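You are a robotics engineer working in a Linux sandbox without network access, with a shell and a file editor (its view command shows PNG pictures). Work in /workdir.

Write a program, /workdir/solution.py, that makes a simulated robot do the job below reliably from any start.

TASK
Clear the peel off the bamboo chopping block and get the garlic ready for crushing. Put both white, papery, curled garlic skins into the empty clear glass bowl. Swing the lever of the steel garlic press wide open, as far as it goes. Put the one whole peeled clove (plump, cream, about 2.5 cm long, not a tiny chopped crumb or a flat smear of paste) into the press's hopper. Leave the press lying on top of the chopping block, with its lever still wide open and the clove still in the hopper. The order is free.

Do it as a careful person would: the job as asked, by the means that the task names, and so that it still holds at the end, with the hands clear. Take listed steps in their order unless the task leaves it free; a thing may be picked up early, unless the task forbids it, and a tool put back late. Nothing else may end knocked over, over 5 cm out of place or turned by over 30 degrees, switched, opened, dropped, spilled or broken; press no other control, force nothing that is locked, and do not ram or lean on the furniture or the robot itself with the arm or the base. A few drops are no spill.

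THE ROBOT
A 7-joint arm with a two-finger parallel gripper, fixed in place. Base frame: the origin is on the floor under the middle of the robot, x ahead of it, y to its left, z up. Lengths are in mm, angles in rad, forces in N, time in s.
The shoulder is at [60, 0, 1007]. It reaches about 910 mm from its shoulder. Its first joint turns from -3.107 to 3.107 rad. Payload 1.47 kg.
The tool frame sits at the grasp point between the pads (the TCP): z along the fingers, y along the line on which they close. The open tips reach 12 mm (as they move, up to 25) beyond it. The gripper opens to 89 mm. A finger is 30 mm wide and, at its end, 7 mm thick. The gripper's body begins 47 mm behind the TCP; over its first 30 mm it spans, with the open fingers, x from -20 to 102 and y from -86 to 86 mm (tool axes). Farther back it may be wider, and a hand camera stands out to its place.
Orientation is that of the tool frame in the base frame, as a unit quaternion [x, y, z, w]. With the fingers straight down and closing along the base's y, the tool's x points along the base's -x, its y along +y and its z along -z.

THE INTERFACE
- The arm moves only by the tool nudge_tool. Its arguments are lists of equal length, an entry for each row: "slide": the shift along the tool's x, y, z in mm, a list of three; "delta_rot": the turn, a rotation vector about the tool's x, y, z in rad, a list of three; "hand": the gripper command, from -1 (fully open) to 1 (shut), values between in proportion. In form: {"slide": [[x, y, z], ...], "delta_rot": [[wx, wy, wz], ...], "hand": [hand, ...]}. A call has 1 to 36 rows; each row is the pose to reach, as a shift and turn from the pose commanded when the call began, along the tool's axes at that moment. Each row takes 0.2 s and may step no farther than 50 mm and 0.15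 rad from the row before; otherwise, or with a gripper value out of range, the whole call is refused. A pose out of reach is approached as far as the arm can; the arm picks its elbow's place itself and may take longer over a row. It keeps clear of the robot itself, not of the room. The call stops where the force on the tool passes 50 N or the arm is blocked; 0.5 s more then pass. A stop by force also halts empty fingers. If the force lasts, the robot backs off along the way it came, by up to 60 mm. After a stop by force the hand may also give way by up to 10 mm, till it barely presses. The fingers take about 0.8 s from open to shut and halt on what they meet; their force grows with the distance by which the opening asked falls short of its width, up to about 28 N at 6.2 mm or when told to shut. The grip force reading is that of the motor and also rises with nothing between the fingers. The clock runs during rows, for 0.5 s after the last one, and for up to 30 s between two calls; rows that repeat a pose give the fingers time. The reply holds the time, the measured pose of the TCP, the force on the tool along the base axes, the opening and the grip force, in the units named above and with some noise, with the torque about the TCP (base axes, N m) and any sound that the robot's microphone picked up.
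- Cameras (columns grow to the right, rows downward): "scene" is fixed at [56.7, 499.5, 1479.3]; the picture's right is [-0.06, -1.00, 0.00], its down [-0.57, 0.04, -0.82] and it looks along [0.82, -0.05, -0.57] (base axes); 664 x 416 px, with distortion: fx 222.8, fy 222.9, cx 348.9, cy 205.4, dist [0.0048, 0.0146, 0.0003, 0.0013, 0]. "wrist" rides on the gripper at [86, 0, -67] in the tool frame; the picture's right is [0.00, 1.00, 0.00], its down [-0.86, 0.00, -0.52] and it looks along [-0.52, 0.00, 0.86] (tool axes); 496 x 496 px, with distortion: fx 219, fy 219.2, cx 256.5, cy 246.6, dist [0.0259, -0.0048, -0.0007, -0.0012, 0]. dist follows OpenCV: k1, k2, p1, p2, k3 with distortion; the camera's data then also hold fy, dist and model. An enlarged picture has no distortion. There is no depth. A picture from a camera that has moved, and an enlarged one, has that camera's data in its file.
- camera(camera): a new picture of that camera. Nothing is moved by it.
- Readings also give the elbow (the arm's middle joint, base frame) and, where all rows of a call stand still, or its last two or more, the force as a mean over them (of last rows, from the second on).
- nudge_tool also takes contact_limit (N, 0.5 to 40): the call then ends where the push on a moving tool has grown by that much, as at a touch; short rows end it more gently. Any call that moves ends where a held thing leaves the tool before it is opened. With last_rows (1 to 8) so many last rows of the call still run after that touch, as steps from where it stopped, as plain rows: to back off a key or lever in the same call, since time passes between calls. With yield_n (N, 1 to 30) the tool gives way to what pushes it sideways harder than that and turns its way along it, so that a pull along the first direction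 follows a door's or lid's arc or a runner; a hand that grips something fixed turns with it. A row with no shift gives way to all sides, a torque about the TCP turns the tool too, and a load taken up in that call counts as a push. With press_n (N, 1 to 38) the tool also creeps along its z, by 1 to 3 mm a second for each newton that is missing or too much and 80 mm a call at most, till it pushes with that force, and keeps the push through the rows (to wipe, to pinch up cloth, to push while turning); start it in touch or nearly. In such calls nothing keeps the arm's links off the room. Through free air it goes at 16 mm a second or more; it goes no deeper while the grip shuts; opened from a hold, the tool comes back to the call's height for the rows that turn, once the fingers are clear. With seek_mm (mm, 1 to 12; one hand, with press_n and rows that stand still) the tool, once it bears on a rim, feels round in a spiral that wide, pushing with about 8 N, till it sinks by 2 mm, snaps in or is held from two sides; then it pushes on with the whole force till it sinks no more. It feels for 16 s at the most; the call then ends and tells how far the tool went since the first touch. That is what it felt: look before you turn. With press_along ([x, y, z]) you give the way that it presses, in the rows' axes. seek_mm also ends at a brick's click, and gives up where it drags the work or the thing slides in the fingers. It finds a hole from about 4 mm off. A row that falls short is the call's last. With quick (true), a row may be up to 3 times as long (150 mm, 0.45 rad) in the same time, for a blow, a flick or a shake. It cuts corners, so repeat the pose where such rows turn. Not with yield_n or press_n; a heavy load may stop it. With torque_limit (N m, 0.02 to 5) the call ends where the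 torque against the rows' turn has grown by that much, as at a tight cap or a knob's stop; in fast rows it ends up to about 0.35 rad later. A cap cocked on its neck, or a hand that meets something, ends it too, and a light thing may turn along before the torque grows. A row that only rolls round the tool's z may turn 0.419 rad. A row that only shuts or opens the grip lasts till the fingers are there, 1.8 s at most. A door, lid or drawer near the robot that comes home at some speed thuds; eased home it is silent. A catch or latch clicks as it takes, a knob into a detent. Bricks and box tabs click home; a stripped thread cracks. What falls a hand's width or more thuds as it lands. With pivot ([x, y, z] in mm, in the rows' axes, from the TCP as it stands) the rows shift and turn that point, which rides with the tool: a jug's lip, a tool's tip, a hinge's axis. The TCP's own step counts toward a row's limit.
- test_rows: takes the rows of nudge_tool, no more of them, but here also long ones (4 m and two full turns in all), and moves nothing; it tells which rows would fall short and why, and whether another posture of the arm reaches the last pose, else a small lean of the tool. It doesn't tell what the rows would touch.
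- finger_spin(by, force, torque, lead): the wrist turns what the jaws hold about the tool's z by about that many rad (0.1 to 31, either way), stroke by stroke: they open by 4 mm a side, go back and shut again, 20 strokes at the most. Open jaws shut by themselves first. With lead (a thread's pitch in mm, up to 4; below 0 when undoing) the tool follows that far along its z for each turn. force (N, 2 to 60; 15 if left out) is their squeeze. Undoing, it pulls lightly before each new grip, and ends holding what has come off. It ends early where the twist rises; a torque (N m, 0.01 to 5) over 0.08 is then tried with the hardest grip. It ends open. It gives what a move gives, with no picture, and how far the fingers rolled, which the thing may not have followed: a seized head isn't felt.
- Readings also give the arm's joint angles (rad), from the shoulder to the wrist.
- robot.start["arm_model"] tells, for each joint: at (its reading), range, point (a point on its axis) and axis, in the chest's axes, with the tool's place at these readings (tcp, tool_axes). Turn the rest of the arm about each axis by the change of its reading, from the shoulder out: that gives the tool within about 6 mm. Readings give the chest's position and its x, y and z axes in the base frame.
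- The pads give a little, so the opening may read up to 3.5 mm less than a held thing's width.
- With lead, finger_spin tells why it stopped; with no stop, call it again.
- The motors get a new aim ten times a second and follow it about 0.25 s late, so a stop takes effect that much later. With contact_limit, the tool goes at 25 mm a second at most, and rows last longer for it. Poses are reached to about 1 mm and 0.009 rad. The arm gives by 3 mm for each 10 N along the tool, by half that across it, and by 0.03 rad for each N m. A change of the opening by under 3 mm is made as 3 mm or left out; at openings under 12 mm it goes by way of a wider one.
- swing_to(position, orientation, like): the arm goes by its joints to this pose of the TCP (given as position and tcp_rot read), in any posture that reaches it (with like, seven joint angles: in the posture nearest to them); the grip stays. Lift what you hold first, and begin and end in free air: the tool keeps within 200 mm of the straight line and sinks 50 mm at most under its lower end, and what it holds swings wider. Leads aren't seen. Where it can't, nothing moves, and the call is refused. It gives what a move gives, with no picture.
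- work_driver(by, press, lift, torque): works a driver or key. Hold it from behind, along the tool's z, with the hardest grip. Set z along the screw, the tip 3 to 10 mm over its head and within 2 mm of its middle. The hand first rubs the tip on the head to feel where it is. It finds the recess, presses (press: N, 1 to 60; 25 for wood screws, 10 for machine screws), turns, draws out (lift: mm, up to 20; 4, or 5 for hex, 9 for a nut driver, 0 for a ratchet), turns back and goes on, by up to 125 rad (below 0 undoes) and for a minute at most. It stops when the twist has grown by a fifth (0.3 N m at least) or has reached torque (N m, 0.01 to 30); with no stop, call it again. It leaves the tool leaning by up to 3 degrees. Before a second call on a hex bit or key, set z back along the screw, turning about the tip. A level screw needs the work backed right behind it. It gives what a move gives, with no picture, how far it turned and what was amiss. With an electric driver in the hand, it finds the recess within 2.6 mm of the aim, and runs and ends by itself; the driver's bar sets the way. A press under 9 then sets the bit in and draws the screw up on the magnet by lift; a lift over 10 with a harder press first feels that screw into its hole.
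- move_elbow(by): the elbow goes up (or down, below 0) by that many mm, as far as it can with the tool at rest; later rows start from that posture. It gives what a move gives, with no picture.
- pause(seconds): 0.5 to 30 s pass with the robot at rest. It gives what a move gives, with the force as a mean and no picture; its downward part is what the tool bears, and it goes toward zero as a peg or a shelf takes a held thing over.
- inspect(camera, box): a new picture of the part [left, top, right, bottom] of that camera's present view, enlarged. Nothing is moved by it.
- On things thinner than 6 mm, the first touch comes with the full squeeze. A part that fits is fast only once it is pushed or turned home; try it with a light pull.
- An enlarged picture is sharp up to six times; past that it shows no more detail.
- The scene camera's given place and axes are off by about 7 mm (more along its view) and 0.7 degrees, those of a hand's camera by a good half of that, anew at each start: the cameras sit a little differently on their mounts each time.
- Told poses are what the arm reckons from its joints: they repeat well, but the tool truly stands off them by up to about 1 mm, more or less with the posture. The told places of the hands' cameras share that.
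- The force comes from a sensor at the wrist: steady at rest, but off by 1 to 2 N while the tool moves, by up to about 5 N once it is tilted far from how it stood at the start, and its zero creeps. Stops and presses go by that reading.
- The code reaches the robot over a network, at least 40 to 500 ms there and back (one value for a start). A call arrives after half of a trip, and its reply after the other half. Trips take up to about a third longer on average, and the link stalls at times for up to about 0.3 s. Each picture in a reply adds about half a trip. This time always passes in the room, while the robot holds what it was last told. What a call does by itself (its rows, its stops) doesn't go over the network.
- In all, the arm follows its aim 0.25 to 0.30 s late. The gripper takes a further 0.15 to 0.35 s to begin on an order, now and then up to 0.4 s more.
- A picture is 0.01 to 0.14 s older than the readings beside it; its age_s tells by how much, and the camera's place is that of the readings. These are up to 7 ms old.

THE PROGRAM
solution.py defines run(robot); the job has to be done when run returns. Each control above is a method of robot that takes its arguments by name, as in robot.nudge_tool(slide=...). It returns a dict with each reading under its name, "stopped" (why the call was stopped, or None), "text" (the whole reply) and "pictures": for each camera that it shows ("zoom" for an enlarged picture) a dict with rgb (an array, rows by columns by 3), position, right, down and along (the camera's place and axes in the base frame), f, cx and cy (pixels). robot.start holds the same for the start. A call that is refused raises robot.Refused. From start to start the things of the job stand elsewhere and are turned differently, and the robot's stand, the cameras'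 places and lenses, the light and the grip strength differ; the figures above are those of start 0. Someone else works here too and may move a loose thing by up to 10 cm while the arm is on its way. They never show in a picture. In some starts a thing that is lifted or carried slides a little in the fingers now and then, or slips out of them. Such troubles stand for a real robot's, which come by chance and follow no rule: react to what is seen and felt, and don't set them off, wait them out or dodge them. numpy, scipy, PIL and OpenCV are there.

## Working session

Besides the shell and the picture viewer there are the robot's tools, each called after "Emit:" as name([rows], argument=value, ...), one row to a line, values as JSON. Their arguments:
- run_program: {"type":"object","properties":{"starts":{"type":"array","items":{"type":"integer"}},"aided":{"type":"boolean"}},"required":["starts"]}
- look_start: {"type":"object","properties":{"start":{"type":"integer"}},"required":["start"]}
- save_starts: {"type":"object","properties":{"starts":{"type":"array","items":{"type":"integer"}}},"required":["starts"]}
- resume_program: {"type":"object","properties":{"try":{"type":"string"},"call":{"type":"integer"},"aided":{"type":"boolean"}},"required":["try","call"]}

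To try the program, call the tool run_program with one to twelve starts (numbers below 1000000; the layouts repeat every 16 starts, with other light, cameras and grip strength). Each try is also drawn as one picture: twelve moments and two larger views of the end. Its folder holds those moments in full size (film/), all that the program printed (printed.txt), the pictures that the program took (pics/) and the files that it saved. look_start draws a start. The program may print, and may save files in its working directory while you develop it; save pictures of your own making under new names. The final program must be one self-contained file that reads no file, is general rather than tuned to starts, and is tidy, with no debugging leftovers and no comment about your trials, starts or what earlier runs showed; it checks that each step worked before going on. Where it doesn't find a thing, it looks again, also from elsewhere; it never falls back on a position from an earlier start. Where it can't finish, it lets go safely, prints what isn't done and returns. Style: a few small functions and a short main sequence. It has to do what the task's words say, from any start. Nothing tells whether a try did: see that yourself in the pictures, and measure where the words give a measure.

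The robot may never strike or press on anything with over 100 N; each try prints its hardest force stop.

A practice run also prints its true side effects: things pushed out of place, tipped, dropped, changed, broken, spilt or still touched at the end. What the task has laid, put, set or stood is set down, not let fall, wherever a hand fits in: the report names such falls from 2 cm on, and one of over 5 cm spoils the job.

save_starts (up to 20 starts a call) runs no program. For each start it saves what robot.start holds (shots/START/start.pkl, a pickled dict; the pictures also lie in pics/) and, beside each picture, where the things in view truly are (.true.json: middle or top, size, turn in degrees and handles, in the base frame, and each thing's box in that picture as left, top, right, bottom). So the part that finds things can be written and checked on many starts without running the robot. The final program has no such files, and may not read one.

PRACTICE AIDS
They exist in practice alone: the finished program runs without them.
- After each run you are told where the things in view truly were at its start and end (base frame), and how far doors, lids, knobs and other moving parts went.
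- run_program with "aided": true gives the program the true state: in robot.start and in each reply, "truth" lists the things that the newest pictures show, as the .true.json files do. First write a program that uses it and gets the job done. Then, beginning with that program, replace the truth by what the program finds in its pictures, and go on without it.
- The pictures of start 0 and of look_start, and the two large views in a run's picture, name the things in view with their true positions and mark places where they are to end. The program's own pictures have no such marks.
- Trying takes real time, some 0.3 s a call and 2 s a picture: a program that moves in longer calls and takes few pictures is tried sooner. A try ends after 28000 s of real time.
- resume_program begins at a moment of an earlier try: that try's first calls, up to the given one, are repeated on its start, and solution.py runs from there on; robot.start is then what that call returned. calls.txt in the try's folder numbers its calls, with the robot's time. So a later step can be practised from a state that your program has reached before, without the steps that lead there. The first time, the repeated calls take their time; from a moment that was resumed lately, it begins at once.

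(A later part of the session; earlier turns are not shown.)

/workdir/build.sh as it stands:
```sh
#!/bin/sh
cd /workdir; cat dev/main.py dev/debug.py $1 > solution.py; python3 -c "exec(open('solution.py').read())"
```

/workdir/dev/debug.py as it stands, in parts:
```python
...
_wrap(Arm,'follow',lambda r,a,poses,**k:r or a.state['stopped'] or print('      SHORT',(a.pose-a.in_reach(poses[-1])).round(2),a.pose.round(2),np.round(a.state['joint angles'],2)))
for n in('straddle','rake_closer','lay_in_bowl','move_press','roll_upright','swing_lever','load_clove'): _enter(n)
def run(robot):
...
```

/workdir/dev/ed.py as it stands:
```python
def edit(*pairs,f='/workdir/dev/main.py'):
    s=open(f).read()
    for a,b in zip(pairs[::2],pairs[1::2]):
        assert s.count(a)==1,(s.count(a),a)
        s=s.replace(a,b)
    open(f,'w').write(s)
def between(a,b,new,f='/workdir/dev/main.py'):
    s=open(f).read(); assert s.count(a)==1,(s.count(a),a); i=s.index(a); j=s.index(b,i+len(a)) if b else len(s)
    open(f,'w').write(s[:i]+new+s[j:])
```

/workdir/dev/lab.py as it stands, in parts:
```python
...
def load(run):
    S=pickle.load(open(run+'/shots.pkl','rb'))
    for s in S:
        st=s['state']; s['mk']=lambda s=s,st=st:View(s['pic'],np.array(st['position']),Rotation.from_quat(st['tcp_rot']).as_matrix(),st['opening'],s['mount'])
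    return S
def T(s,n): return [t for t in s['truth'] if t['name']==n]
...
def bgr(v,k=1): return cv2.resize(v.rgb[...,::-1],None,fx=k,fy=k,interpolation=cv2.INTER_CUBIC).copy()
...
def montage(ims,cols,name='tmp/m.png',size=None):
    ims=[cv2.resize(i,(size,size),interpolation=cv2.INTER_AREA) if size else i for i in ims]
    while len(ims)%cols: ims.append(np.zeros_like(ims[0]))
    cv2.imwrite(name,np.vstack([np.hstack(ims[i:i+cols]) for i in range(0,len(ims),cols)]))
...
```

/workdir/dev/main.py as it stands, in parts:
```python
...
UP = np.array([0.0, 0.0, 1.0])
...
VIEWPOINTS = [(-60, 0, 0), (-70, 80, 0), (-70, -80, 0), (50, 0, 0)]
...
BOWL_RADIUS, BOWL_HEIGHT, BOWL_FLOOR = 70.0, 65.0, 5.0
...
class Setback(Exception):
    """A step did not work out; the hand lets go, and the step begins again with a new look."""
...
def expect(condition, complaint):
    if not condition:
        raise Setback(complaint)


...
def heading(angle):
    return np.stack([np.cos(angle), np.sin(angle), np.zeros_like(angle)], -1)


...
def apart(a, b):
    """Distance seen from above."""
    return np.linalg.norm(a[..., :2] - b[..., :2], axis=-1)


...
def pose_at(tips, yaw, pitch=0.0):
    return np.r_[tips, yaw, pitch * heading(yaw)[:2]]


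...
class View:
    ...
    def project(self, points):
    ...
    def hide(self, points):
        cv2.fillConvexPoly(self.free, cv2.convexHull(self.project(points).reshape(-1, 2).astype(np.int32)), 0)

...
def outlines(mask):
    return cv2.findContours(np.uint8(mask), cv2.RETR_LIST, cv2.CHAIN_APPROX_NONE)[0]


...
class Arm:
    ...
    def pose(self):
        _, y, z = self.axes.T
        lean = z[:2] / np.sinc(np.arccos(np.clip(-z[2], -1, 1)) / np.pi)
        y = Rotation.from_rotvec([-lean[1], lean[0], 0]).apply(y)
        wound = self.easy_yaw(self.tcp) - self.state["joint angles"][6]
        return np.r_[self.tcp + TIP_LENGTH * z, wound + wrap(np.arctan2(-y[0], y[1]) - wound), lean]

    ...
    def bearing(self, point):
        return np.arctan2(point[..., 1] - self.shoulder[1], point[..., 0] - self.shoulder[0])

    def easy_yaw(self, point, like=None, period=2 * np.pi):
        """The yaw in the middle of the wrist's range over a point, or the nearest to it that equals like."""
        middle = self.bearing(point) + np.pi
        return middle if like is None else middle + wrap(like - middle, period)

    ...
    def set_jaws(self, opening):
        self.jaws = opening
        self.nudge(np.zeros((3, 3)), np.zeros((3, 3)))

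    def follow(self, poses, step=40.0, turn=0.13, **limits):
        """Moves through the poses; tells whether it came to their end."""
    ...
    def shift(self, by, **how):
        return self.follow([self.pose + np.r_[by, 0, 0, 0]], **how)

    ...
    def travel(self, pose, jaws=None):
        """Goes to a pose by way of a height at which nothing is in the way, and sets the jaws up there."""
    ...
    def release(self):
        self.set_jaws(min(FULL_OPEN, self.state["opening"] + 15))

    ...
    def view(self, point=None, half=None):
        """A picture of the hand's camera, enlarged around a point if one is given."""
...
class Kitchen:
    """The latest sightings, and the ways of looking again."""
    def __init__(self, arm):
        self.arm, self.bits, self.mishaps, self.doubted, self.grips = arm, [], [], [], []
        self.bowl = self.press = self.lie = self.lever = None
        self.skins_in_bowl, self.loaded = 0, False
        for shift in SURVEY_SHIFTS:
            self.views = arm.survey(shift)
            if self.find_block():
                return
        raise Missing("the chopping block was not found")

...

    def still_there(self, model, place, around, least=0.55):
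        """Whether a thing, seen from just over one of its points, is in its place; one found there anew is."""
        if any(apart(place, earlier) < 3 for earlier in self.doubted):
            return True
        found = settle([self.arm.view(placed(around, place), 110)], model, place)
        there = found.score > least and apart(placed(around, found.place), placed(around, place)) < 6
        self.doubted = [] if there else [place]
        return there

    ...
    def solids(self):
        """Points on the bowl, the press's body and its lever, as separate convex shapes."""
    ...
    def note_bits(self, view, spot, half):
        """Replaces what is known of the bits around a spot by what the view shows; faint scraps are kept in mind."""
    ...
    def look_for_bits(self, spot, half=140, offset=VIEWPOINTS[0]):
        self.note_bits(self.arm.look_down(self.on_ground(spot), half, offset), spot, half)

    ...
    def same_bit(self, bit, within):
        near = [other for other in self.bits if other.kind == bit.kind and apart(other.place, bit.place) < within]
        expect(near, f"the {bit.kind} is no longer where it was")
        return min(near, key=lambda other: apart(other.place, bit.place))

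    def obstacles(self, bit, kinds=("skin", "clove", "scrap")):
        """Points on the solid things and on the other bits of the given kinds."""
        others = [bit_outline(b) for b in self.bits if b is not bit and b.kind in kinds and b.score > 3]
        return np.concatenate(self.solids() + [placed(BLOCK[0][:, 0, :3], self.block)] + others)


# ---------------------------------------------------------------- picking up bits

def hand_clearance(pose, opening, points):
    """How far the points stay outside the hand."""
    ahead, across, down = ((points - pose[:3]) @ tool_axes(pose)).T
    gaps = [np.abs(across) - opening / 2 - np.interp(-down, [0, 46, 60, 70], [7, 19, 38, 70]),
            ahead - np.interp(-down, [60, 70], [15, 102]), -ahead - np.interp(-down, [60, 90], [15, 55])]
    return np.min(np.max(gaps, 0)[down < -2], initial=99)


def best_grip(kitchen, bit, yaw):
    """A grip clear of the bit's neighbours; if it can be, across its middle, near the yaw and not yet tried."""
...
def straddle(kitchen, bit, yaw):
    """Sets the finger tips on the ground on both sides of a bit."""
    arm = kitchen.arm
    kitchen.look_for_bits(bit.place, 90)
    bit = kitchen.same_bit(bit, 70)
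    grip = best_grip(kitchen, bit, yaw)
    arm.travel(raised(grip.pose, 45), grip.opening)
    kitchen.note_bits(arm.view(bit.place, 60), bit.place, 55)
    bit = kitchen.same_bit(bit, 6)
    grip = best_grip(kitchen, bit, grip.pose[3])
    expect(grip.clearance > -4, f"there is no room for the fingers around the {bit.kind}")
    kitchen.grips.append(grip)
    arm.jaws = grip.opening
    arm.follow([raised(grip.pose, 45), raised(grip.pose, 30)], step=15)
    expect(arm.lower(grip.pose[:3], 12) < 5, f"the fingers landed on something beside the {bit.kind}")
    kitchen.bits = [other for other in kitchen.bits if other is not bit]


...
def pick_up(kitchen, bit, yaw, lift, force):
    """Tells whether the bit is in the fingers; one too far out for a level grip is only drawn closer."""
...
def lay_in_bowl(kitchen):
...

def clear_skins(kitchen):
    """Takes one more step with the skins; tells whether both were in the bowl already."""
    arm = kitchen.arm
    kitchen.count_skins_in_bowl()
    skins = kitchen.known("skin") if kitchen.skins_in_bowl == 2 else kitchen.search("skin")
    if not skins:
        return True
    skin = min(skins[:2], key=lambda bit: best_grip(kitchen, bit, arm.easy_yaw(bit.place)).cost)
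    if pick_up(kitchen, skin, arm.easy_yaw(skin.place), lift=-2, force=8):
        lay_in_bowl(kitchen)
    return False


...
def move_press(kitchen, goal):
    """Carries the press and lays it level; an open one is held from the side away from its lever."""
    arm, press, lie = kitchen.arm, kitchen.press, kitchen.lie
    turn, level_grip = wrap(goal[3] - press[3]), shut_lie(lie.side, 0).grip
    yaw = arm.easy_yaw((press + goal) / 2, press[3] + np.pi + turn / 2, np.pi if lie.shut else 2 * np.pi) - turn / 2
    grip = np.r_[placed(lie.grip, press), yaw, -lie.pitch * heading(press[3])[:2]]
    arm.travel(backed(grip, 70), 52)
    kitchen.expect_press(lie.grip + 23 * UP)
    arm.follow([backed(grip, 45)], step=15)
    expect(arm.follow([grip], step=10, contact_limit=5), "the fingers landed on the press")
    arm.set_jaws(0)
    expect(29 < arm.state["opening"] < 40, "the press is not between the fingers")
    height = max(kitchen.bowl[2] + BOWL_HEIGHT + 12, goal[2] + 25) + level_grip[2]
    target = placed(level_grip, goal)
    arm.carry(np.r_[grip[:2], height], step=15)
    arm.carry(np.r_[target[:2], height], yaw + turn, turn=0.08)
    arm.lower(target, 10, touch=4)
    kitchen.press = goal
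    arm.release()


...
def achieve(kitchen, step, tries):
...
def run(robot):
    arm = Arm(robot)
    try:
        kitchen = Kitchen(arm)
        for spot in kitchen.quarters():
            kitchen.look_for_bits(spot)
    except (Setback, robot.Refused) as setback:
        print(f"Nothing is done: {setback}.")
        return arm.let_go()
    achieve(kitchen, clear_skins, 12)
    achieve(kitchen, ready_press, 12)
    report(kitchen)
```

```bash
cd /workdir; for r in runs/037_start2020 runs/037_start2024 runs/037_start2033; do echo == $r; cut -c1-170 $r/log.txt | grep -v "^   bowl\|in bowl" | head -48; done
```

```text
== runs/037_start2020
block [468.25 124.   923.64  -0.  ] score 0.38 mount [-2.994  1.937  0.491 -0.001 -0.008  0.015] [[468.0, 124.0, 923.0]]
   bit clove [465. 124. 924.] [26.35 19.43  0.2  -0.04  0.03] sc 9.1 mf 0.5 clove [-1.7 -0.3] -3
   bit skin [427.  39. 924.] [31.25 15.62  0.25 -0.2  -0.09] sc 4.6 mf 2.4  skin [1.1 2.5] -4
   bit skin [574. 121. 924.] [30.46 20.21  0.31 -0.23 -0.13] sc 13.3 mf 1.8  skin [-2.1 -2.1] -18
   bit clove [468. 124. 924.] [26.78 18.75  0.18 -0.04  0.04] sc 13.2 mf 0.5 clove [0.9 0.5] 4
   bit skin [574. 125. 924.] [29.29 19.16  0.33 -0.23 -0.13] sc 12.0 mf 1.7  skin [-2.1  1.6] -11
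   bit clove [467. 127. 924.] [25.81 18.89  0.26 -0.05  0.03] sc 11.0 mf 0.2 clove [0.5 2.6] -1
   bit clove [466. 125. 924.] [25.68 19.63  0.25 -0.05  0.03] sc 9.8 mf 0.4 clove [-0.9  1.5] 1
[43s #28] straddle
   bit skin [427.  38. 924.] [31.1  16.19  0.32 -0.2  -0.09] sc 6.9 mf 2.6  skin [0.7 1.9] -5
   bit skin [429.  39. 924.] [34.18 15.81  0.12 -0.2  -0.09] sc 8.3 mf 2.8  skin [2.9 2.9] -4
   lower -1.9 [429.7  39.2 921.7] lean 0.1 q7 -0.518 open 32.8 0.0
   pinch 10.5 15.1 11.9 z 922.3
[68s #46] lay_in_bowl
   INJECTED drop at [ 506.7 -122.6  954.     3.1] inside block -21.0
Setback: injected.
      ~garlic skin now (507.0, -151.0, 885.0) [(-17.0, 149)]
[80s #56] straddle
   bit skin [574. 123. 924.] [29.54 19.3   0.38 -0.23 -0.13] sc 15.5 mf 2.1  skin [-0.9 -0.5] -15
   bit skin [576. 121. 924.] [30.79 18.12  0.15 -0.22 -0.13] sc 17.6 mf 0.2  skin [ 1.5 -1.9] -18
   lower -2.0 [576.3 121.4 921.6] lean 0.1 q7 1.237 open 33.6 0.1
   pinch 16.7 20.0 8.7 z 922.2
[100s #71] lay_in_bowl
      ~garlic skin now (545.0, -209.0, 963.0) [(-5.0, 0)]
   there? True 0.74 [ 1.75 -0.5   0.    0.02] [0.5 1.2]
   lower -1.5 [ 546.4 -208.1  884.1] lean 0.0 q7 -0.056 open 20.0 8.8
      ~garlic skin now (544.0, -209.0, 891.0) [(-5.0, 0)]
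   bit clove [465. 124. 924.] [26.07 19.43  0.23 -0.04  0.03] sc 10.1 mf 0.5 clove [-1.8 -0.5] -3
   bit clove [468. 124. 924.] [26.55 18.76  0.19 -0.04  0.04] sc 13.6 mf 0.5 clove [1.1 0.3] 2
   bit clove [468. 127. 924.] [25.76 18.64  0.3  -0.05  0.03] sc 10.6 mf 0.4 clove [0.6 2.5] -2
   bit clove [466. 126. 924.] [25.79 19.37  0.28 -0.05  0.03] sc 10.3 mf 0.4 clove [-0.9  1.6] 1
   bit skin [ 505. -146.  881.] [27.86 14.12  0.03 -0.23 -0.11] sc 7.9 mf 2.8  skin [-1.9  5.3] 27
   bit clove [466. 124. 924.] [25.45 19.27  0.22 -0.04  0.04] sc 10.0 mf 0.4 clove [-0.8 -0.4] -5
   bit clove [468. 125. 924.] [26.27 18.06  0.18 -0.05  0.03] sc 11.6 mf 0.1 clove [1.2 0.6] -5
   bit clove [467. 127. 924.] [26.5  18.7   0.25 -0.05  0.03] sc 10.1 mf 0.2 clove [0.3 3.3] -1
   bit clove [466. 126. 924.] [26.19 19.73  0.2  -0.05  0.03] sc 10.1 mf 0.4 clove [-1.1  2.1] 2
[162s #125] straddle
Setback: the skin is no longer where it was.
   bit clove [465. 124. 924.] [26.13 19.34  0.23 -0.04  0.03] sc 9.7 mf 0.4 clove [-1.7 -0.2] -4
   bit clove [468. 125. 924.] [25.51 19.51  0.19 -0.04  0.03] sc 13.5 mf 0.4 clove [1.1 0.9] 1
   bit clove [466. 125. 924.] [25.69 19.51  0.29 -0.05  0.03] sc 10.7 mf 0.5 clove [-0.9  1.5] 1
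   bit skin [ 505. -146.  881.] [28.43 14.36 -0.06 -0.23 -0.1 ] sc 8.4 mf 3.2  skin [-2.  5.] 24
   bit clove [466. 124. 924.] [25.48 19.61  0.25 -0.04  0.04] sc 9.5 mf 0.8 clove [-1.2  0.1] -2
   bit clove [468. 125. 924.] [26.18 18.39  0.23 -0.05  0.03] sc 13.0 mf 0.1 clove [1.  0.8] -1
   bit clove [467. 127. 924.] [26.42 18.22  0.32 -0.05  0.03] sc 10.3 mf 0.5 clove [0.5 3.2] -2
   bit clove [466. 126. 924.] [26.33 19.62  0.24 -0.05  0.03] sc 9.9 mf 0.4 clove [-1.1  2.4] 3
[215s #175] straddle
Setback: the skin is no longer where it was.
== runs/037_start2024
block [666.75 273.5  922.71  -0.  ] score 0.6 mount [-1.009  3.925  0.787 -0.006 -0.002  0.002] [[668.0, 274.0, 923.0]]
   bit clove [668. 275. 923.] [24.78 19.51  0.23 -0.04  0.03] sc 12.1 mf 0.4 clove [-0.  1.] -3
   bit skin [742. 165. 923.] [31.05 19.66  0.34 -0.24 -0.14] sc 17.2 mf 2.2  skin [-0.2  1.2] -11
   bit clove [669. 275. 923.] [27.18 19.19  0.2  -0.04  0.03] sc 16.9 mf 0.4 clove [0.5 1.4] 1
   bit skin [753. 131. 923.] [35.77 15.32  0.24 -0.2  -0.1 ] sc 15.6 mf 2.5  skin [-1.   2.7] -4
   bit clove [668. 276. 923.] [26.86 19.39  0.19 -0.05  0.03] sc 14.3 mf 0.4 clove [0.2 2.1] -3
   bit clove [668. 276. 923.] [26.31 19.54  0.11 -0.05  0.03] sc 13.8 mf 0.4 clove [-0.1  1.8] 2
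[44s #28] straddle
   bit skin [742. 165. 923.] [30.37 19.64  0.29 -0.24 -0.14] sc 19.5 mf 1.9  skin [-0.2  0.6] -13
   bit skin [753. 131. 923.] [34.26 15.31  0.18 -0.2  -0.1 ] sc 17.9 mf 2.1  skin [-1.2  2.6] -3
   bit skin [753. 131. 923.] [31.9  14.58 -0.05 -0.19 -0.09] sc 15.3 mf 4.3  skin [-0.8  2.8] -6
   lower 2.0 [752.9 130.9 924.7] lean 2.5 q7 1.51 open 32.8 0.2
[57s #37] rake_closer
      ~garlic skin now (710.0, 114.0, 931.0) [(117.0, 0)]
   bit skin [741. 165. 923.] [30.24 19.72  0.25 -0.23 -0.14] sc 19.1 mf 1.6  skin [-0.6  0.7] -11
   bit skin [708. 117. 923.] [34.7  16.66  0.14 -0.2  -0.09] sc 12.1 mf 2.1  skin [-2.2  3.2] -3
[69s #47] straddle
   bit skin [742. 165. 923.] [29.96 19.41  0.22 -0.24 -0.14] sc 19.4 mf 1.5  skin [-0.3  1.1] -12
   bit skin [708. 118. 923.] [35.04 16.26  0.15 -0.21 -0.1 ] sc 11.5 mf 1.7  skin [-1.6  3.6] -6
   bit skin [743. 165. 923.] [32.   18.94  0.09 -0.22 -0.13] sc 24.3 mf 0.6  skin [0.6 0.7] -16
   lower 1.8 [742.2 164.8 924.5] lean 2.5 q7 0.248 open 32.8 0.6
   pinch 16.7 20.0 8.8 z 924.9
[90s #62] lay_in_bowl
   INJECTED drop at [769.2  25.8 953.5   3.1] inside block -23.0
Setback: injected.
      ~garlic skin now (766.0, 20.0, 887.0) [(-39.0, 139)]
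[104s #72] straddle
   bit skin [708. 117. 923.] [35.42 16.58  0.18 -0.2  -0.09] sc 12.7 mf 2.2  skin [-1.9  2.8] -4
   bit skin [709. 117. 923.] [32.55 16.06  0.02 -0.18 -0.08] sc 14.5 mf 3.9  skin [-1.5  3.1] -6
   lower 1.1 [709.1 117.3 923.8] lean 0.2 q7 1.374 open 33.2 0.2
   pinch 10.5 15.2 13.5 z 924.1
[129s #89] lay_in_bowl
      ~garlic skin now (785.0, -51.0, 963.0) [(-177.0, 9)]
   there? True 0.76 [-1.    1.75  0.   -0.07] [-1.  2.]
   lower 2.6 [783.1 -50.4 887.3] lean 4.6 q7 0.03 open 15.2 14.1
      ~garlic skin now (785.0, -50.0, 893.0) [(-176.0, 0)]
   bit skin [760.  26. 880.] [20.7  12.3   0.07 -0.24 -0.14] sc 7.7 mf 9.5  skin [-6.4  5.7] 39
   bit clove [669. 275. 923.] [27.1  19.91  0.14 -0.04  0.03] sc 12.2 mf 1.0 clove [1.5 1.2] -2
   bit clove [668. 275. 923.] [27.28 18.98  0.11 -0.04  0.03] sc 17.1 mf 0.6 clove [1.2 1.1] 1
   bit clove [668. 276. 923.] [26.09 18.64  0.18 -0.05  0.03] sc 13.1 mf 0.0 clove [1.3 2.4] -5
   bit clove [668. 276. 923.] [26.14 19.72  0.22 -0.05  0.03] sc 14.5 mf 0.4 clove [0.6 1.7] 2
[175s #122] straddle
   bit skin [759.  26. 880.] [20.17 12.54  0.1  -0.24 -0.14] sc 8.6 mf 9.6  skin [-7.   5.5] 39
Setback: the skin is no longer where it was.
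   bit skin [760.  25. 880.] [24.44 14.75  0.07 -0.24 -0.14] sc 9.1 mf 4.2  skin [-5.7  5. ] 36
   bit clove [668. 276. 923.] [25.32 19.53  0.15 -0.04  0.03] sc 12.2 mf 0.4 clove [0.8 2. ] -5
   bit clove [668. 276. 923.] [25.82 19.84  0.06 -0.05  0.03] sc 13.3 mf 0.8 clove [0.6 2.1] 0
   bit skin [762.  23. 880.] [26.08 15.83  0.04 -0.23 -0.14] sc 13.1 mf 2.8  skin [-4.3  3.2] 28
== runs/037_start2033
block [518.   321.75 923.26  -0.  ] score 0.52 mount [-0.662 -1.747 -1.831  0.002 -0.004 -0.003] [[518.0, 324.0, 923.0]]
   bit clove [517. 324. 923.] [26.66 19.69  0.19 -0.05  0.03] sc 12.6 mf 0.5 clove [-0.5  0.1] -3
   bit skin [521. 138. 923.] [30.33 19.64  0.33 -0.25 -0.14] sc 10.5 mf 2.7  skin [-2.   1.7] -9
   bit clove [519. 324. 923.] [27.17 18.07  0.2  -0.05  0.03] sc 19.8 mf 0.3 clove [0.8 0. ] 1
   bit skin [523. 137. 923.] [31.03 19.26  0.36 -0.25 -0.14] sc 11.5 mf 2.6  skin [-0.4  1.1] -11
   bit skin [581. 365. 923.] [33.69 15.18  0.23 -0.22 -0.11] sc 18.8 mf 1.1  skin [-1.8  0.4] -9
   bit clove [519. 325. 923.] [26.37 19.22  0.24 -0.06  0.03] sc 15.8 mf 0.4 clove [0.6 1. ] -2
   bit clove [518. 325. 923.] [26.14 19.89  0.23 -0.05  0.03] sc 15.4 mf 0.5 clove [-0.4  1.2] 2
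[53s #28] straddle
   bit skin [522. 137. 923.] [31.41 20.07  0.29 -0.24 -0.14] sc 13.3 mf 2.1  skin [-1.2  0.7] -11
   bit skin [524. 137. 923.] [32.05 18.64  0.16 -0.24 -0.14] sc 13.9 mf 0.9  skin [1.1 0.8] -16
   lower -0.8 [524.2 136.9 922.5] lean 0.2 q7 -0.133 open 32.8 0.0
      STOP row 3: the held thing left the tool; the commande [525. 136. 948.] 20.3 0.9
Setback: the thing slid away between the fingers.
[82s #47] straddle
   bit skin [581. 365. 923.] [33.38 15.15  0.15 -0.22 -0.11] sc 21.5 mf 1.1  skin [-2.4 -0.4] -5
   bit clove [518. 325. 923.] [26.19 18.49  0.18 -0.06  0.03] sc 20.1 mf 0.1 clove [0.2 0.5] -1
   bit skin [583. 364. 923.] [31.79 14.65  0.07 -0.2  -0.09] sc 23.9 mf 2.7  skin [-0.4 -0.9] -5
   lower -0.7 [582.6 364.9 922.6] lean 0.4 q7 0.852 open 32.5 0.1
   pinch 10.5 15.1 11.0 z 922.9
[112s #64] lay_in_bowl
   INJECTED drop at [606.3  74.1 955.    3. ] inside block -23.0
Setback: injected.
      ~garlic skin now (603.0, 91.0, 889.0) [(166.0, 60)]
   bit skin [602.  89. 880.] [40.25 19.46  0.13 -0.22 -0.1 ] sc 27.1 mf 3.8  skin [-1.4 -1.8] 8
   bit skin [531. 137. 923.] [30.13 16.02  0.12 -0.21 -0.1 ] sc 4.4 mf 1.2  skin [7.6 1.8] 41
[132s #77] straddle
   bit skin [523. 135. 923.] [31.43 20.1   0.33 -0.24 -0.14] sc 13.4 mf 2.4  skin [-0.4  0.3] -12
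   bit skin [525. 136. 923.] [32.42 18.68  0.11 -0.24 -0.13] sc 14.1 mf 1.0  skin [1.7 0.6] -16
   lower -0.7 [528.6 137.3 922.6] lean 0.2 q7 -0.215 open 33.3 0.0
   pinch 19.8 20.0 13.2 z 923.1
[154s #91] lay_in_bowl
      ~garlic skin now (610.0, -29.0, 962.0) [(15.0, 0)]
   there? True 0.75 [-0.5  -1.25  0.    0.02] [-0.5 -2. ]
   lower -0.3 [616.3 -28.3 885. ] lean 0.3 q7 -0.052 open 20.0 13.1
      ~garlic skin now (610.0, -28.0, 891.0) [(15.0, 0)]
   bit skin [602.  89. 880.] [40.26 19.25  0.04 -0.21 -0.1 ] sc 27.1 mf 4.0  skin [-1.2 -2. ] 9
   bit skin [604.  88. 880.] [39.24 16.18  0.32 -0.22 -0.1 ] sc 24.2 mf 3.7  skin [ 0.5 -2.7] 15
   bit clove [517. 324. 923.] [25.43 19.06  0.21 -0.05  0.03] sc 13.1 mf 0.1 clove [-0.5 -0.1] -3
   bit clove [518. 324. 923.] [26.85 18.68  0.15 -0.05  0.03] sc 19.9 mf 0.2 clove [0.3 0.1] 2
   bit skin [595.  98. 923.] [29.39 11.49  0.22 -0.22 -0.1 ] sc 10.2 mf 5.9  skin [-7.6  6.8] 15
[191s #115] straddle
   bit skin [601.  90. 880.] [37.68 18.38  0.17 -0.21 -0.1 ] sc 28.2 mf 2.3  skin [-1.9 -1.2] 9
Setback: the skin is no longer where it was.
   bit skin [602.  89. 880.] [40.71 19.78  0.12 -0.22 -0.1 ] sc 25.8 mf 4.3  skin [-1.2 -1.5] 9
   bit skin [603.  88. 880.] [38.01 16.01  0.18 -0.22 -0.1 ] sc 20.9 mf 2.5  skin [ 0.4 -2.9] 16
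   bit clove [517. 324. 923.] [25.67 19.12  0.19 -0.05  0.03] sc 12.8 mf 0.1 clove [-0.6  0.4] -1
   bit clove [519. 324. 923.] [27.78 17.83  0.17 -0.05  0.03] sc 19.3 mf 0.5 clove [0.8 0.3] 1
```

```bash
cd /workdir; cat > tmp/b2.py <<'E'
exec(open('dev/lab.py').read())
ims=[]
for r in ('037_start2020','037_start2024','037_start2033'):
    S=[s for s in load('runs/'+r)]
    k=[i for i,s in enumerate(S) if s['tag']=='count_skins_in_bowl']
    S=[s for s in S[k[2]:] if 'search' in s['stack'] or 'straddle' in s['stack']]
    sel=[S[0]]+[s for s in S if 'straddle' in s['stack']][:3]
    for s in sel:
        v=s['mk'](); K=Kitchen.__new__(Kitchen); K.__dict__.update(s['kitchen'])
        for sh in K.solids(): v.hide(sh)
        im=bgr(v); cv2.drawContours(im,outlines(v.free),-1,(255,0,0),1)
        for t in T(s,'garlic skin'):
            p=v.project(np.array(t['centre'],float)); cv2.circle(im,tuple(p.astype(int)),25,(0,0,255),1)
        print(r,s['stack'],round(s['t']),s['half'],s['point'][:3].round())
        ims.append(im)
montage(ims,4,size=400)
E
python3 tmp/b2.py
```

```text
037_start2020 ['achieve', 'clear_skins', 'search'] 121 140 [ 507. -123.  881.]
037_start2020 ['clear_skins', 'pick_up', 'straddle'] 166 90 [ 505. -146.  881.]
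037_start2020 ['clear_skins', 'pick_up', 'straddle'] 220 90 [ 505. -146.  881.]
037_start2020 ['clear_skins', 'pick_up', 'straddle'] 270 90 [ 504. -146.  881.]
037_start2024 ['clear_skins', 'pick_up', 'straddle'] 107 90 [708. 118. 923.]
037_start2024 ['clear_skins', 'pick_up', 'straddle'] 107 90 [708. 118. 923.]
037_start2024 ['clear_skins', 'pick_up', 'straddle'] 112 60 [708. 117. 923.]
037_start2024 ['clear_skins', 'pick_up', 'straddle'] 180 90 [760.  26. 880.]
037_start2033 ['achieve', 'clear_skins', 'search'] 132 140 [606.  74. 880.]
037_start2033 ['clear_skins', 'pick_up', 'straddle'] 135 90 [531. 137. 923.]
037_start2033 ['clear_skins', 'pick_up', 'straddle'] 140 60 [523. 135. 923.]
037_start2033 ['clear_skins', 'pick_up', 'straddle'] 195 90 [595.  98. 923.]
```

View /workdir/tmp/m.png

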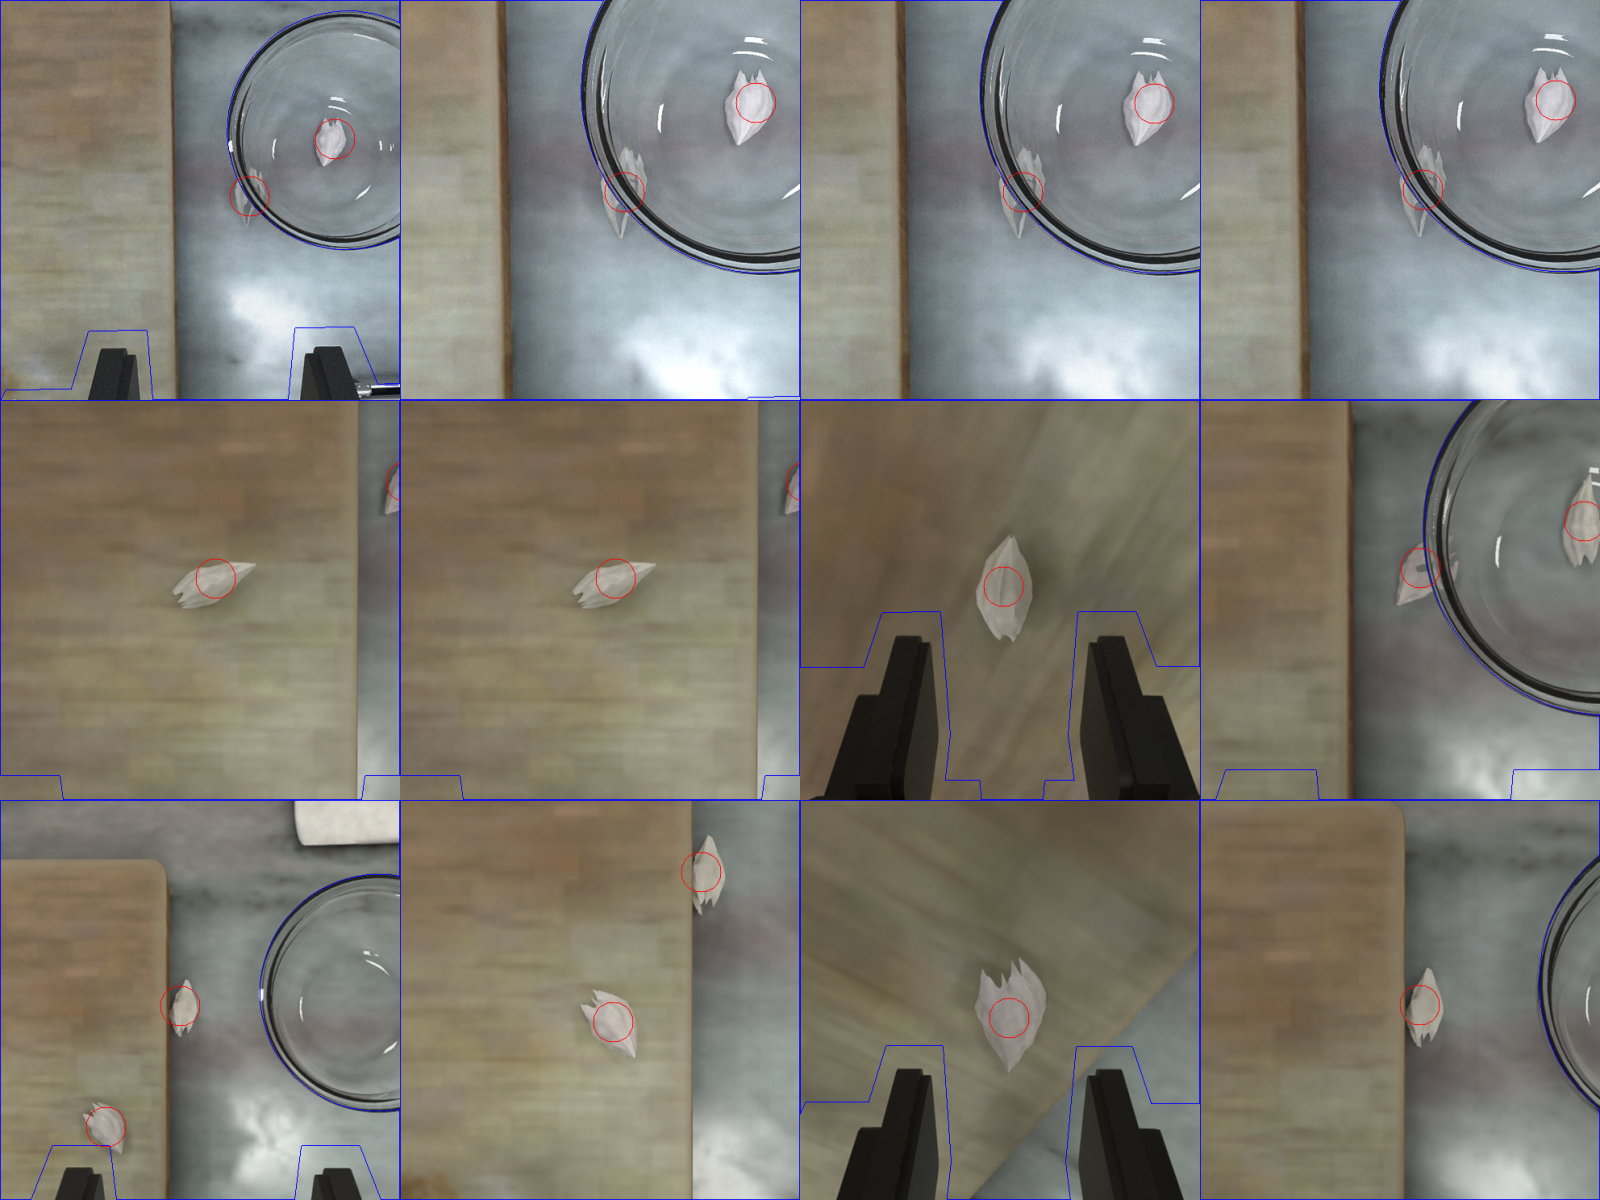

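```bash
cd /workdir; cp dev/main.py dev/main_037.py; cat > tmp/e.py <<'E'
exec(open('/workdir/dev/ed.py').read())
edit('''        self.skins_in_bowl, self.loaded = 0, False
''','''        self.skins_in_bowl, self.loaded, self.bowl_shift = 0, False, np.zeros(3)
''')
edit('''    def still_there(self, model, place, around, least=0.55):
        """Whether a thing, seen from just over one of its points, is in its place; one found there anew is."""
        if any(apart(place, earlier) < 3 for earlier in self.doubted):
            return True
''','''    def found_anew(self, place):
        """Whether the last thing that a close look missed was then found at the same place again."""
        return any(apart(place, earlier) < 3 for earlier in self.doubted)

    def still_there(self, model, place, around, least=0.55):
        """Whether a thing, seen from just over one of its points, is in its place."""
        if self.found_anew(place):
            return True
''')
edit('''        near = [other for other in self.bits if other.kind == bit.kind and apart(other.place, bit.place) < within]
        expect(near, f"the {bit.kind} is no longer where it was")
        return min(near, key=lambda other: apart(other.place, bit.place))
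''','''        near = [other for other in self.bits if other.kind == bit.kind and apart(other.place, bit.place) < within]
        return min(near, key=lambda other: apart(other.place, bit.place), default=None)

    def find_again(self, bit):
        for offset in VIEWPOINTS:
            self.look_for_bits(bit.place, 90, offset)
            if self.same_bit(bit, 70):
                return self.same_bit(bit, 70)
        raise Setback(f"the {bit.kind} is gone")

    def look_closer(self, bit):
        """The bit as it is seen from just over it."""
        if self.found_anew(bit.place):
            return bit
        self.note_bits(self.arm.view(bit.place, 60), bit.place, 55)
        found = self.same_bit(bit, 6)
        self.doubted = [] if found else [bit.place]
        expect(found, f"the {bit.kind} is no longer where it was")
        return found
''')
edit('''    arm = kitchen.arm
    kitchen.look_for_bits(bit.place, 90)
    bit = kitchen.same_bit(bit, 70)
''','''    arm, bit = kitchen.arm, kitchen.find_again(bit)
''')
edit('''    kitchen.note_bits(arm.view(bit.place, 60), bit.place, 55)
    bit = kitchen.same_bit(bit, 6)
''','''    bit = kitchen.look_closer(bit)
''')
edit('''def clear_skins(kitchen):
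''','''def slide_bowl(kitchen, by):
    """Takes the bowl by the near side of its rim and slides it over the counter."""
    arm, outward = kitchen.arm, kitchen.arm.bearing(kitchen.bowl)
    rim = kitchen.bowl[:3] - (BOWL_RADIUS - 2) * heading(outward) + BOWL_HEIGHT * UP
    arm.travel(pose_at(rim + 30 * UP, outward + np.pi / 2), 30)
    expect(arm.shift(-46 * UP, step=10, contact_limit=3), "the fingers landed on the bowl")
    arm.set_jaws(0)
    start = arm.pose
    arm.shift(by, step=5, contact_limit=10)
    kitchen.bowl_shift += (arm.pose - start)[:3] * (1, 1, 0)
    arm.release()


def clear_skins(kitchen):
''')
edit('''    if not skins:
        return True
    skin = min(skins[:2], key=lambda bit: best_grip(kitchen, bit, arm.easy_yaw(bit.place)).cost)
    if pick_up(kitchen, skin, arm.easy_yaw(skin.place), lift=-2, force=8):
        lay_in_bowl(kitchen)
    return False
''','''    skin = min(skins[:2], key=lambda bit: best_grip(kitchen, bit, arm.easy_yaw(bit.place)).cost, default=None)
    if skin is None and np.linalg.norm(kitchen.bowl_shift) < 10:
        return True
    if skin is None:
        slide_bowl(kitchen, -kitchen.bowl_shift)
    elif not skin.on_block and apart(skin.place, kitchen.bowl) < BOWL_RADIUS + 25:
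        slide_bowl(kitchen, (kitchen.bowl - skin.place)[:3] * 42 / apart(skin.place, kitchen.bowl))
    elif pick_up(kitchen, skin, arm.easy_yaw(skin.place), lift=-2, force=8):
        lay_in_bowl(kitchen)
    return False
''')
edit('''    expect(arm.follow([grip], step=10, contact_limit=5), "the fingers landed on the press")
    arm.set_jaws(0)
    expect(29 <''','''    if not arm.follow([grip], step=10, contact_limit=5):
        expect(arm.pose[2] < grip[2] + 14, "the fingers landed on the press")
        arm.shift(3 * UP)
        level_grip = level_grip + (arm.pose[2] - grip[2]) * UP
    arm.set_jaws(0)
    expect(29 <''')
edit('''    achieve(kitchen, clear_skins, 12)''','''    achieve(kitchen, clear_skins, 16)''')
E
python3 tmp/e.py; sed -i "s/for n in('straddle','rake_closer',/for n in('slide_bowl','straddle','rake_closer',/" dev/debug.py; ./build.sh tmp/f2.py
```

```text
(no output)
```

Emit:
run_program(starts=[2033,2020,2024,2027], aided=true)

```text
start 2033: the program ran to its end; ended at 717 s after 415 calls; force stops 0; side effects: none; picture: runs/038_start2033/film.png
truly, at the start (base frame, mm): garlic skin middle [523.0, 136.0, 929.0], turned 40.0 degrees; glass scraps bowl middle [603.0, -27.0, 913.0], turned 114.0 degrees; garlic skin middle [583.0, 365.0, 931.0], turned 172.0 degrees; garlic press lever middle [518.0, -187.0, 916.0], turned to -0.0 degrees (shut 0.0, open 140.0); peeled garlic clove middle [518.0, 324.0, 930.0], turned -90.0 degrees; garlic press hopper top [461.0, -195.0, 885.0], turned 8.0 degrees; garlic press middle [523.0, -187.0, 901.0], turned 8.0 degrees; chopping block top top [518.0, 324.0, 923.0], turned -90.0 degrees; kitchen paper sheet middle [490.0, -330.0, 880.0], its own corners [[379.0,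 -226.0, 880.0], [391.0, -445.0, 880.0], [601.0, -434.0, 880.0], [589.0, -215.0, 880.0]], 100% lying open
truly, at the end (base frame, mm): garlic skin middle [589.0, -25.0, 895.0], turned 19.0 degrees; glass scraps bowl middle [603.0, -27.0, 913.0], turned 114.0 degrees; garlic skin middle [617.0, -28.0, 893.0], turned -174.0 degrees; garlic press lever middle [368.0, 307.0, 1012.0], turned to 140.0 degrees (shut 0.0, open 140.0); peeled garlic clove middle [435.0, 265.0, 937.0], turned 144.0 degrees; garlic press hopper top [440.0, 256.0, 927.0], turned -35.0 degrees; garlic press middle [491.0, 220.0, 944.0], turned -35.0 degrees; chopping block top top [518.0, 324.0, 923.0], turned -90.0 degrees; crumb of garlic middle [402.0, 218.0, 925.0], turned -90.0 degrees; crumb of garlic middle [378.0, 243.0, 925.0], turned -90.0 degrees; garlic paste middle [372.0, 263.0, 925.0]; garlic paste middle [389.0, 302.0, 925.0]; garlic paste middle [360.0, 331.0, 924.0]; crumb of garlic middle [416.0, 348.0, 926.0], turned -90.0 degrees; crumb of garlic middle [404.0, 364.0, 925.0], turned -90.0 degrees; crumb of garlic middle [416.0, 383.0, 927.0], turned -90.0 degrees
truly, parts that move: garlic press lever turns from 0 (shut) to 140 (open) degrees: -0 at the start, -0 to 140 on the way, 140 at the end; dial turns from 0 (shut) to 355 (open) degrees: 0 at the start, 0 to 0 on the way, 0 at the end
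Setback: injected.
Setback: what was carried slipped out.
Setback: the skin is no longer where it was.
Setback: the thing slid away between the fingers.
Done: both skins in the bowl, the press on the block, the lever wide open, the clove in the hopper.
end 702s, 99 pictures, elbow (1113.0, 335.9) q [1.3 1.  1.2 2.4 1.3 2.4 2.2] swings 85 285s

start 2020: the program ran to its end; ended at 617 s after 379 calls; force stops 0; side effects: none; picture: runs/038_start2020/film.png
truly, at the start (base frame, mm): garlic skin middle [576.0, 123.0, 929.0], turned -41.0 degrees; glass scraps bowl middle [536.0, -205.0, 913.0], turned 70.0 degrees; garlic skin middle [426.0, 36.0, 931.0], turned 40.0 degrees; garlic press lever middle [366.0, -301.0, 916.0], turned to -0.0 degrees (shut 0.0, open 140.0); peeled garlic clove middle [467.0, 124.0, 930.0], turned -90.0 degrees; garlic press hopper top [364.0, -243.0, 885.0], turned -89.0 degrees; garlic press middle [366.0, -306.0, 901.0], turned -89.0 degrees; chopping block top top [468.0, 124.0, 923.0], turned -90.0 degrees
truly, at the end (base frame, mm): garlic skin middle [547.0, -211.0, 891.0], turned -6.0 degrees; glass scraps bowl middle [527.0, -203.0, 913.0], turned 69.0 degrees; garlic skin middle [517.0, -197.0, 893.0], turned 149.0 degrees; garlic press lever middle [326.0, 305.0, 1012.0], turned to 140.0 degrees (shut 0.0, open 140.0); peeled garlic clove middle [396.0, 264.0, 935.0], turned -136.0 degrees; garlic press hopper top [402.0, 258.0, 927.0], turned -32.0 degrees; garlic press middle [455.0, 225.0, 944.0], turned -32.0 degrees; chopping block top top [468.0, 124.0, 923.0], turned -90.0 degrees; crumb of garlic middle [358.0, 173.0, 927.0], turned -75.0 degrees; crumb of garlic middle [348.0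, 156.0, 925.0], turned -91.0 degrees; garlic paste middle [310.0, 131.0, 924.0]; crumb of garlic middle [364.0, 145.0, 926.0], turned -89.0 degrees; garlic paste middle [339.0, 102.0, 925.0]; garlic paste middle [322.0, 63.0, 925.0]; crumb of garlic middle [328.0, 43.0, 925.0], turned -90.0 degrees; crumb of garlic middle [351.0, 18.0, 925.0], turned -90.0 degrees
truly, parts that move: garlic press lever turns from 0 (shut) to 140 (open) degrees: -0 at the start, -0 to 140 on the way, 140 at the end; hob power key slides from 0 (shut) to 2 (open) mm: -0 at the start, -0 to -0 on the way, -0 at the end; minus key slides from 0 (shut) to 2 (open) mm: -0 at the start, -0 to -0 on the way, -0 at the end
Setback: injected.
Setback: the thing slid away between the fingers.
Setback: nothing came between the fingers.
Done: both skins in the bowl, the press on the block, the lever wide open, the clove in the hopper.
end 613s, 79 pictures, elbow (1114.0, 337.0) q [1.6 1.3 1.  2.5 1.1 2.3 2.7] swings 63 245s

start 2024: the program ran to its end; ended at 817 s after 534 calls; force stops 0; side effects: none; picture: runs/038_start2024/film.png
truly, at the start (base frame, mm): garlic skin middle [742.0, 164.0, 929.0], turned 16.0 degrees; glass scraps bowl middle [770.0, -50.0, 913.0], turned -90.0 degrees; garlic skin middle [754.0, 128.0, 931.0], turned 110.0 degrees; garlic press lever middle [600.0, -207.0, 916.0], turned to -0.0 degrees (shut 0.0, open 140.0); peeled garlic clove middle [668.0, 274.0, 930.0], turned -90.0 degrees; garlic press hopper top [600.0, -149.0, 885.0], turned -90.0 degrees; garlic press middle [600.0, -212.0, 901.0], turned -90.0 degrees; chopping block top top [668.0, 274.0, 923.0], turned -90.0 degrees; garlic paste middle [522.0, 213.0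, 925.0]
truly, at the end (base frame, mm): garlic skin middle [763.0, 38.0, 885.0], turned -27.0 degrees; glass scraps bowl middle [766.0, -88.0, 913.0], turned -88.0 degrees; garlic skin middle [783.0, -89.0, 893.0], turned -176.0 degrees; garlic press lever middle [617.0, 22.0, 1012.0], turned to 140.0 degrees (shut 0.0, open 140.0); peeled garlic clove middle [598.0, 119.0, 936.0], turned 29.0 degrees; garlic press hopper top [602.0, 109.0, 927.0], turned 99.0 degrees; garlic press middle [592.0, 172.0, 944.0], turned 99.0 degrees; chopping block top top [668.0, 274.0, 923.0], turned -90.0 degrees; crumb of garlic middle [552.0, 168.0, 925.0], turned -90.0 degrees; crumb of garlic middle [528.0, 193.0, 925.0], turned -90.0 degrees; garlic paste middle [522.0, 213.0, 925.0]; garlic paste middle [539.0, 251.0, 925.0]; garlic paste middle [510.0, 281.0, 924.0]; crumb of garlic middle [566.0, 298.0, 926.0], turned -90.0 degrees; crumb of garlic middle [554.0, 314.0, 925.0], turned -90.0 degrees; crumb of garlic middle [566.0, 333.0, 927.0], turned -90.0 degrees
truly, parts that move: garlic press lever turns from 0 (shut) to 140 (open) degrees: -0 at the start, -0 to 140 on the way, 140 at the end; top utensil unit drawer slides from 0 (shut) to 475 (open) mm: 0 at the start, 0 to 0 on the way, 0 at the end; second utensil unit drawer slides from 0 (shut) to 475 (open) mm: 0 at the start, 0 to 0 on the way, 0 at the end
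Setback: injected.
Setback: the skin is no longer where it was.
Setback: there is no room for the fingers around the skin.
Setback: what was carried slipped out.
Setback: the press is no longer where it was.
Setback: the fingers landed on the press.
Not done: both skins in the bowl.
end 812s, 132 pictures, elbow (1103.9, 216.0) q [1.1 1.1 0.6 2.4 2.  2.2 2.1] swings 123 366s

start 2027: the program ran to its end; ended at 386 s after 229 calls; force stops 0; side effects: none; picture: runs/038_start2027/film.png
truly, at the start (base frame, mm): garlic skin middle [563.0, 246.0, 929.0], turned 161.0 degrees; glass scraps bowl middle [652.0, -240.0, 913.0], turned -124.0 degrees; garlic skin middle [479.0, 128.0, 931.0], turned -48.0 degrees; garlic press lever middle [461.0, -351.0, 916.0], turned to -0.0 degrees (shut 0.0, open 140.0); peeled garlic clove middle [567.0, 174.0, 930.0], turned -90.0 degrees; garlic press hopper top [474.0, -295.0, 885.0], turned -103.0 degrees; garlic press middle [460.0, -356.0, 901.0], turned -103.0 degrees; chopping block top top [567.0, 174.0, 923.0], turned -90.0 degrees; crumb of garlic middle [428.0, 93.0, 925.0], turned -90.0 degrees; garlic paste middle [422.0, 113.0, 925.0]; garlic paste middle [439.0, 152.0, 925.0]; garlic paste middle [410.0, 181.0, 924.0]; crumb of garlic middle [466.0, 198.0, 926.0], turned -90.0 degrees; crumb of garlic middle [454.0, 214.0, 925.0], turned -90.0 degrees; crumb of garlic middle [465.0, 233.0, 927.0], turned -90.0 degrees; bamboo chopping block middle [567.0, 174.0, 901.0], turned -90.0 degrees
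truly, at the end (base frame, mm): garlic skin middle [641.0, -238.0, 892.0], turned 138.0 degrees; glass scraps bowl middle [652.0, -240.0, 913.0], turned -124.0 degrees; garlic skin middle [673.0, -248.0, 893.0], turned -6.0 degrees; garlic press lever middle [464.0, -28.0, 1012.0], turned to 140.0 degrees (shut 0.0, open 140.0); peeled garlic clove middle [481.0, 58.0, 935.0], turned 93.0 degrees; garlic press hopper top [481.0, 59.0, 927.0], turned 79.0 degrees; garlic press middle [493.0, 121.0, 944.0], turned 79.0 degrees; chopping block top top [568.0, 174.0, 923.0], turned -90.0 degrees; crumb of garlic middle [428.0, 93.0, 925.0], turned -90.0 degrees; garlic paste middle [422.0, 113.0, 925.0]; crumb of garlic middle [451.0, 68.0, 925.0], turned -90.0 degrees; garlic paste middle [439.0, 152.0, 925.0]; garlic paste middle [410.0, 181.0, 924.0]; crumb of garlic middle [466.0, 198.0, 926.0], turned -90.0 degrees; crumb of garlic middle [454.0, 214.0, 925.0], turned -90.0 degrees; crumb of garlic middle [466.0, 233.0, 927.0], turned -90.0 degrees
truly, parts that move: garlic press lever turns from 0 (shut) to 140 (open) degrees: -0 at the start, -0 to 140 on the way, 140 at the end; top utensil unit drawer slides from 0 (shut) to 475 (open) mm: 0 at the start, 0 to 0 on the way, 0 at the end; dial turns from 0 (shut) to 355 (open) degrees: 0 at the start, 0 to 0 on the way, 0 at the end; second utensil unit drawer slides from 0 (shut) to 475 (open) mm: 0 at the start, 0 to 0 on the way, 0 at the end
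Setback: injected.
Done: both skins in the bowl, the press on the block, the lever wide open, the clove in the hopper.
end 370s, 48 pictures, elbow (1101.2, 237.0) q [1.1 1.1 1.6 2.4 0.6 2.3 2.3] swings 37 137s
```

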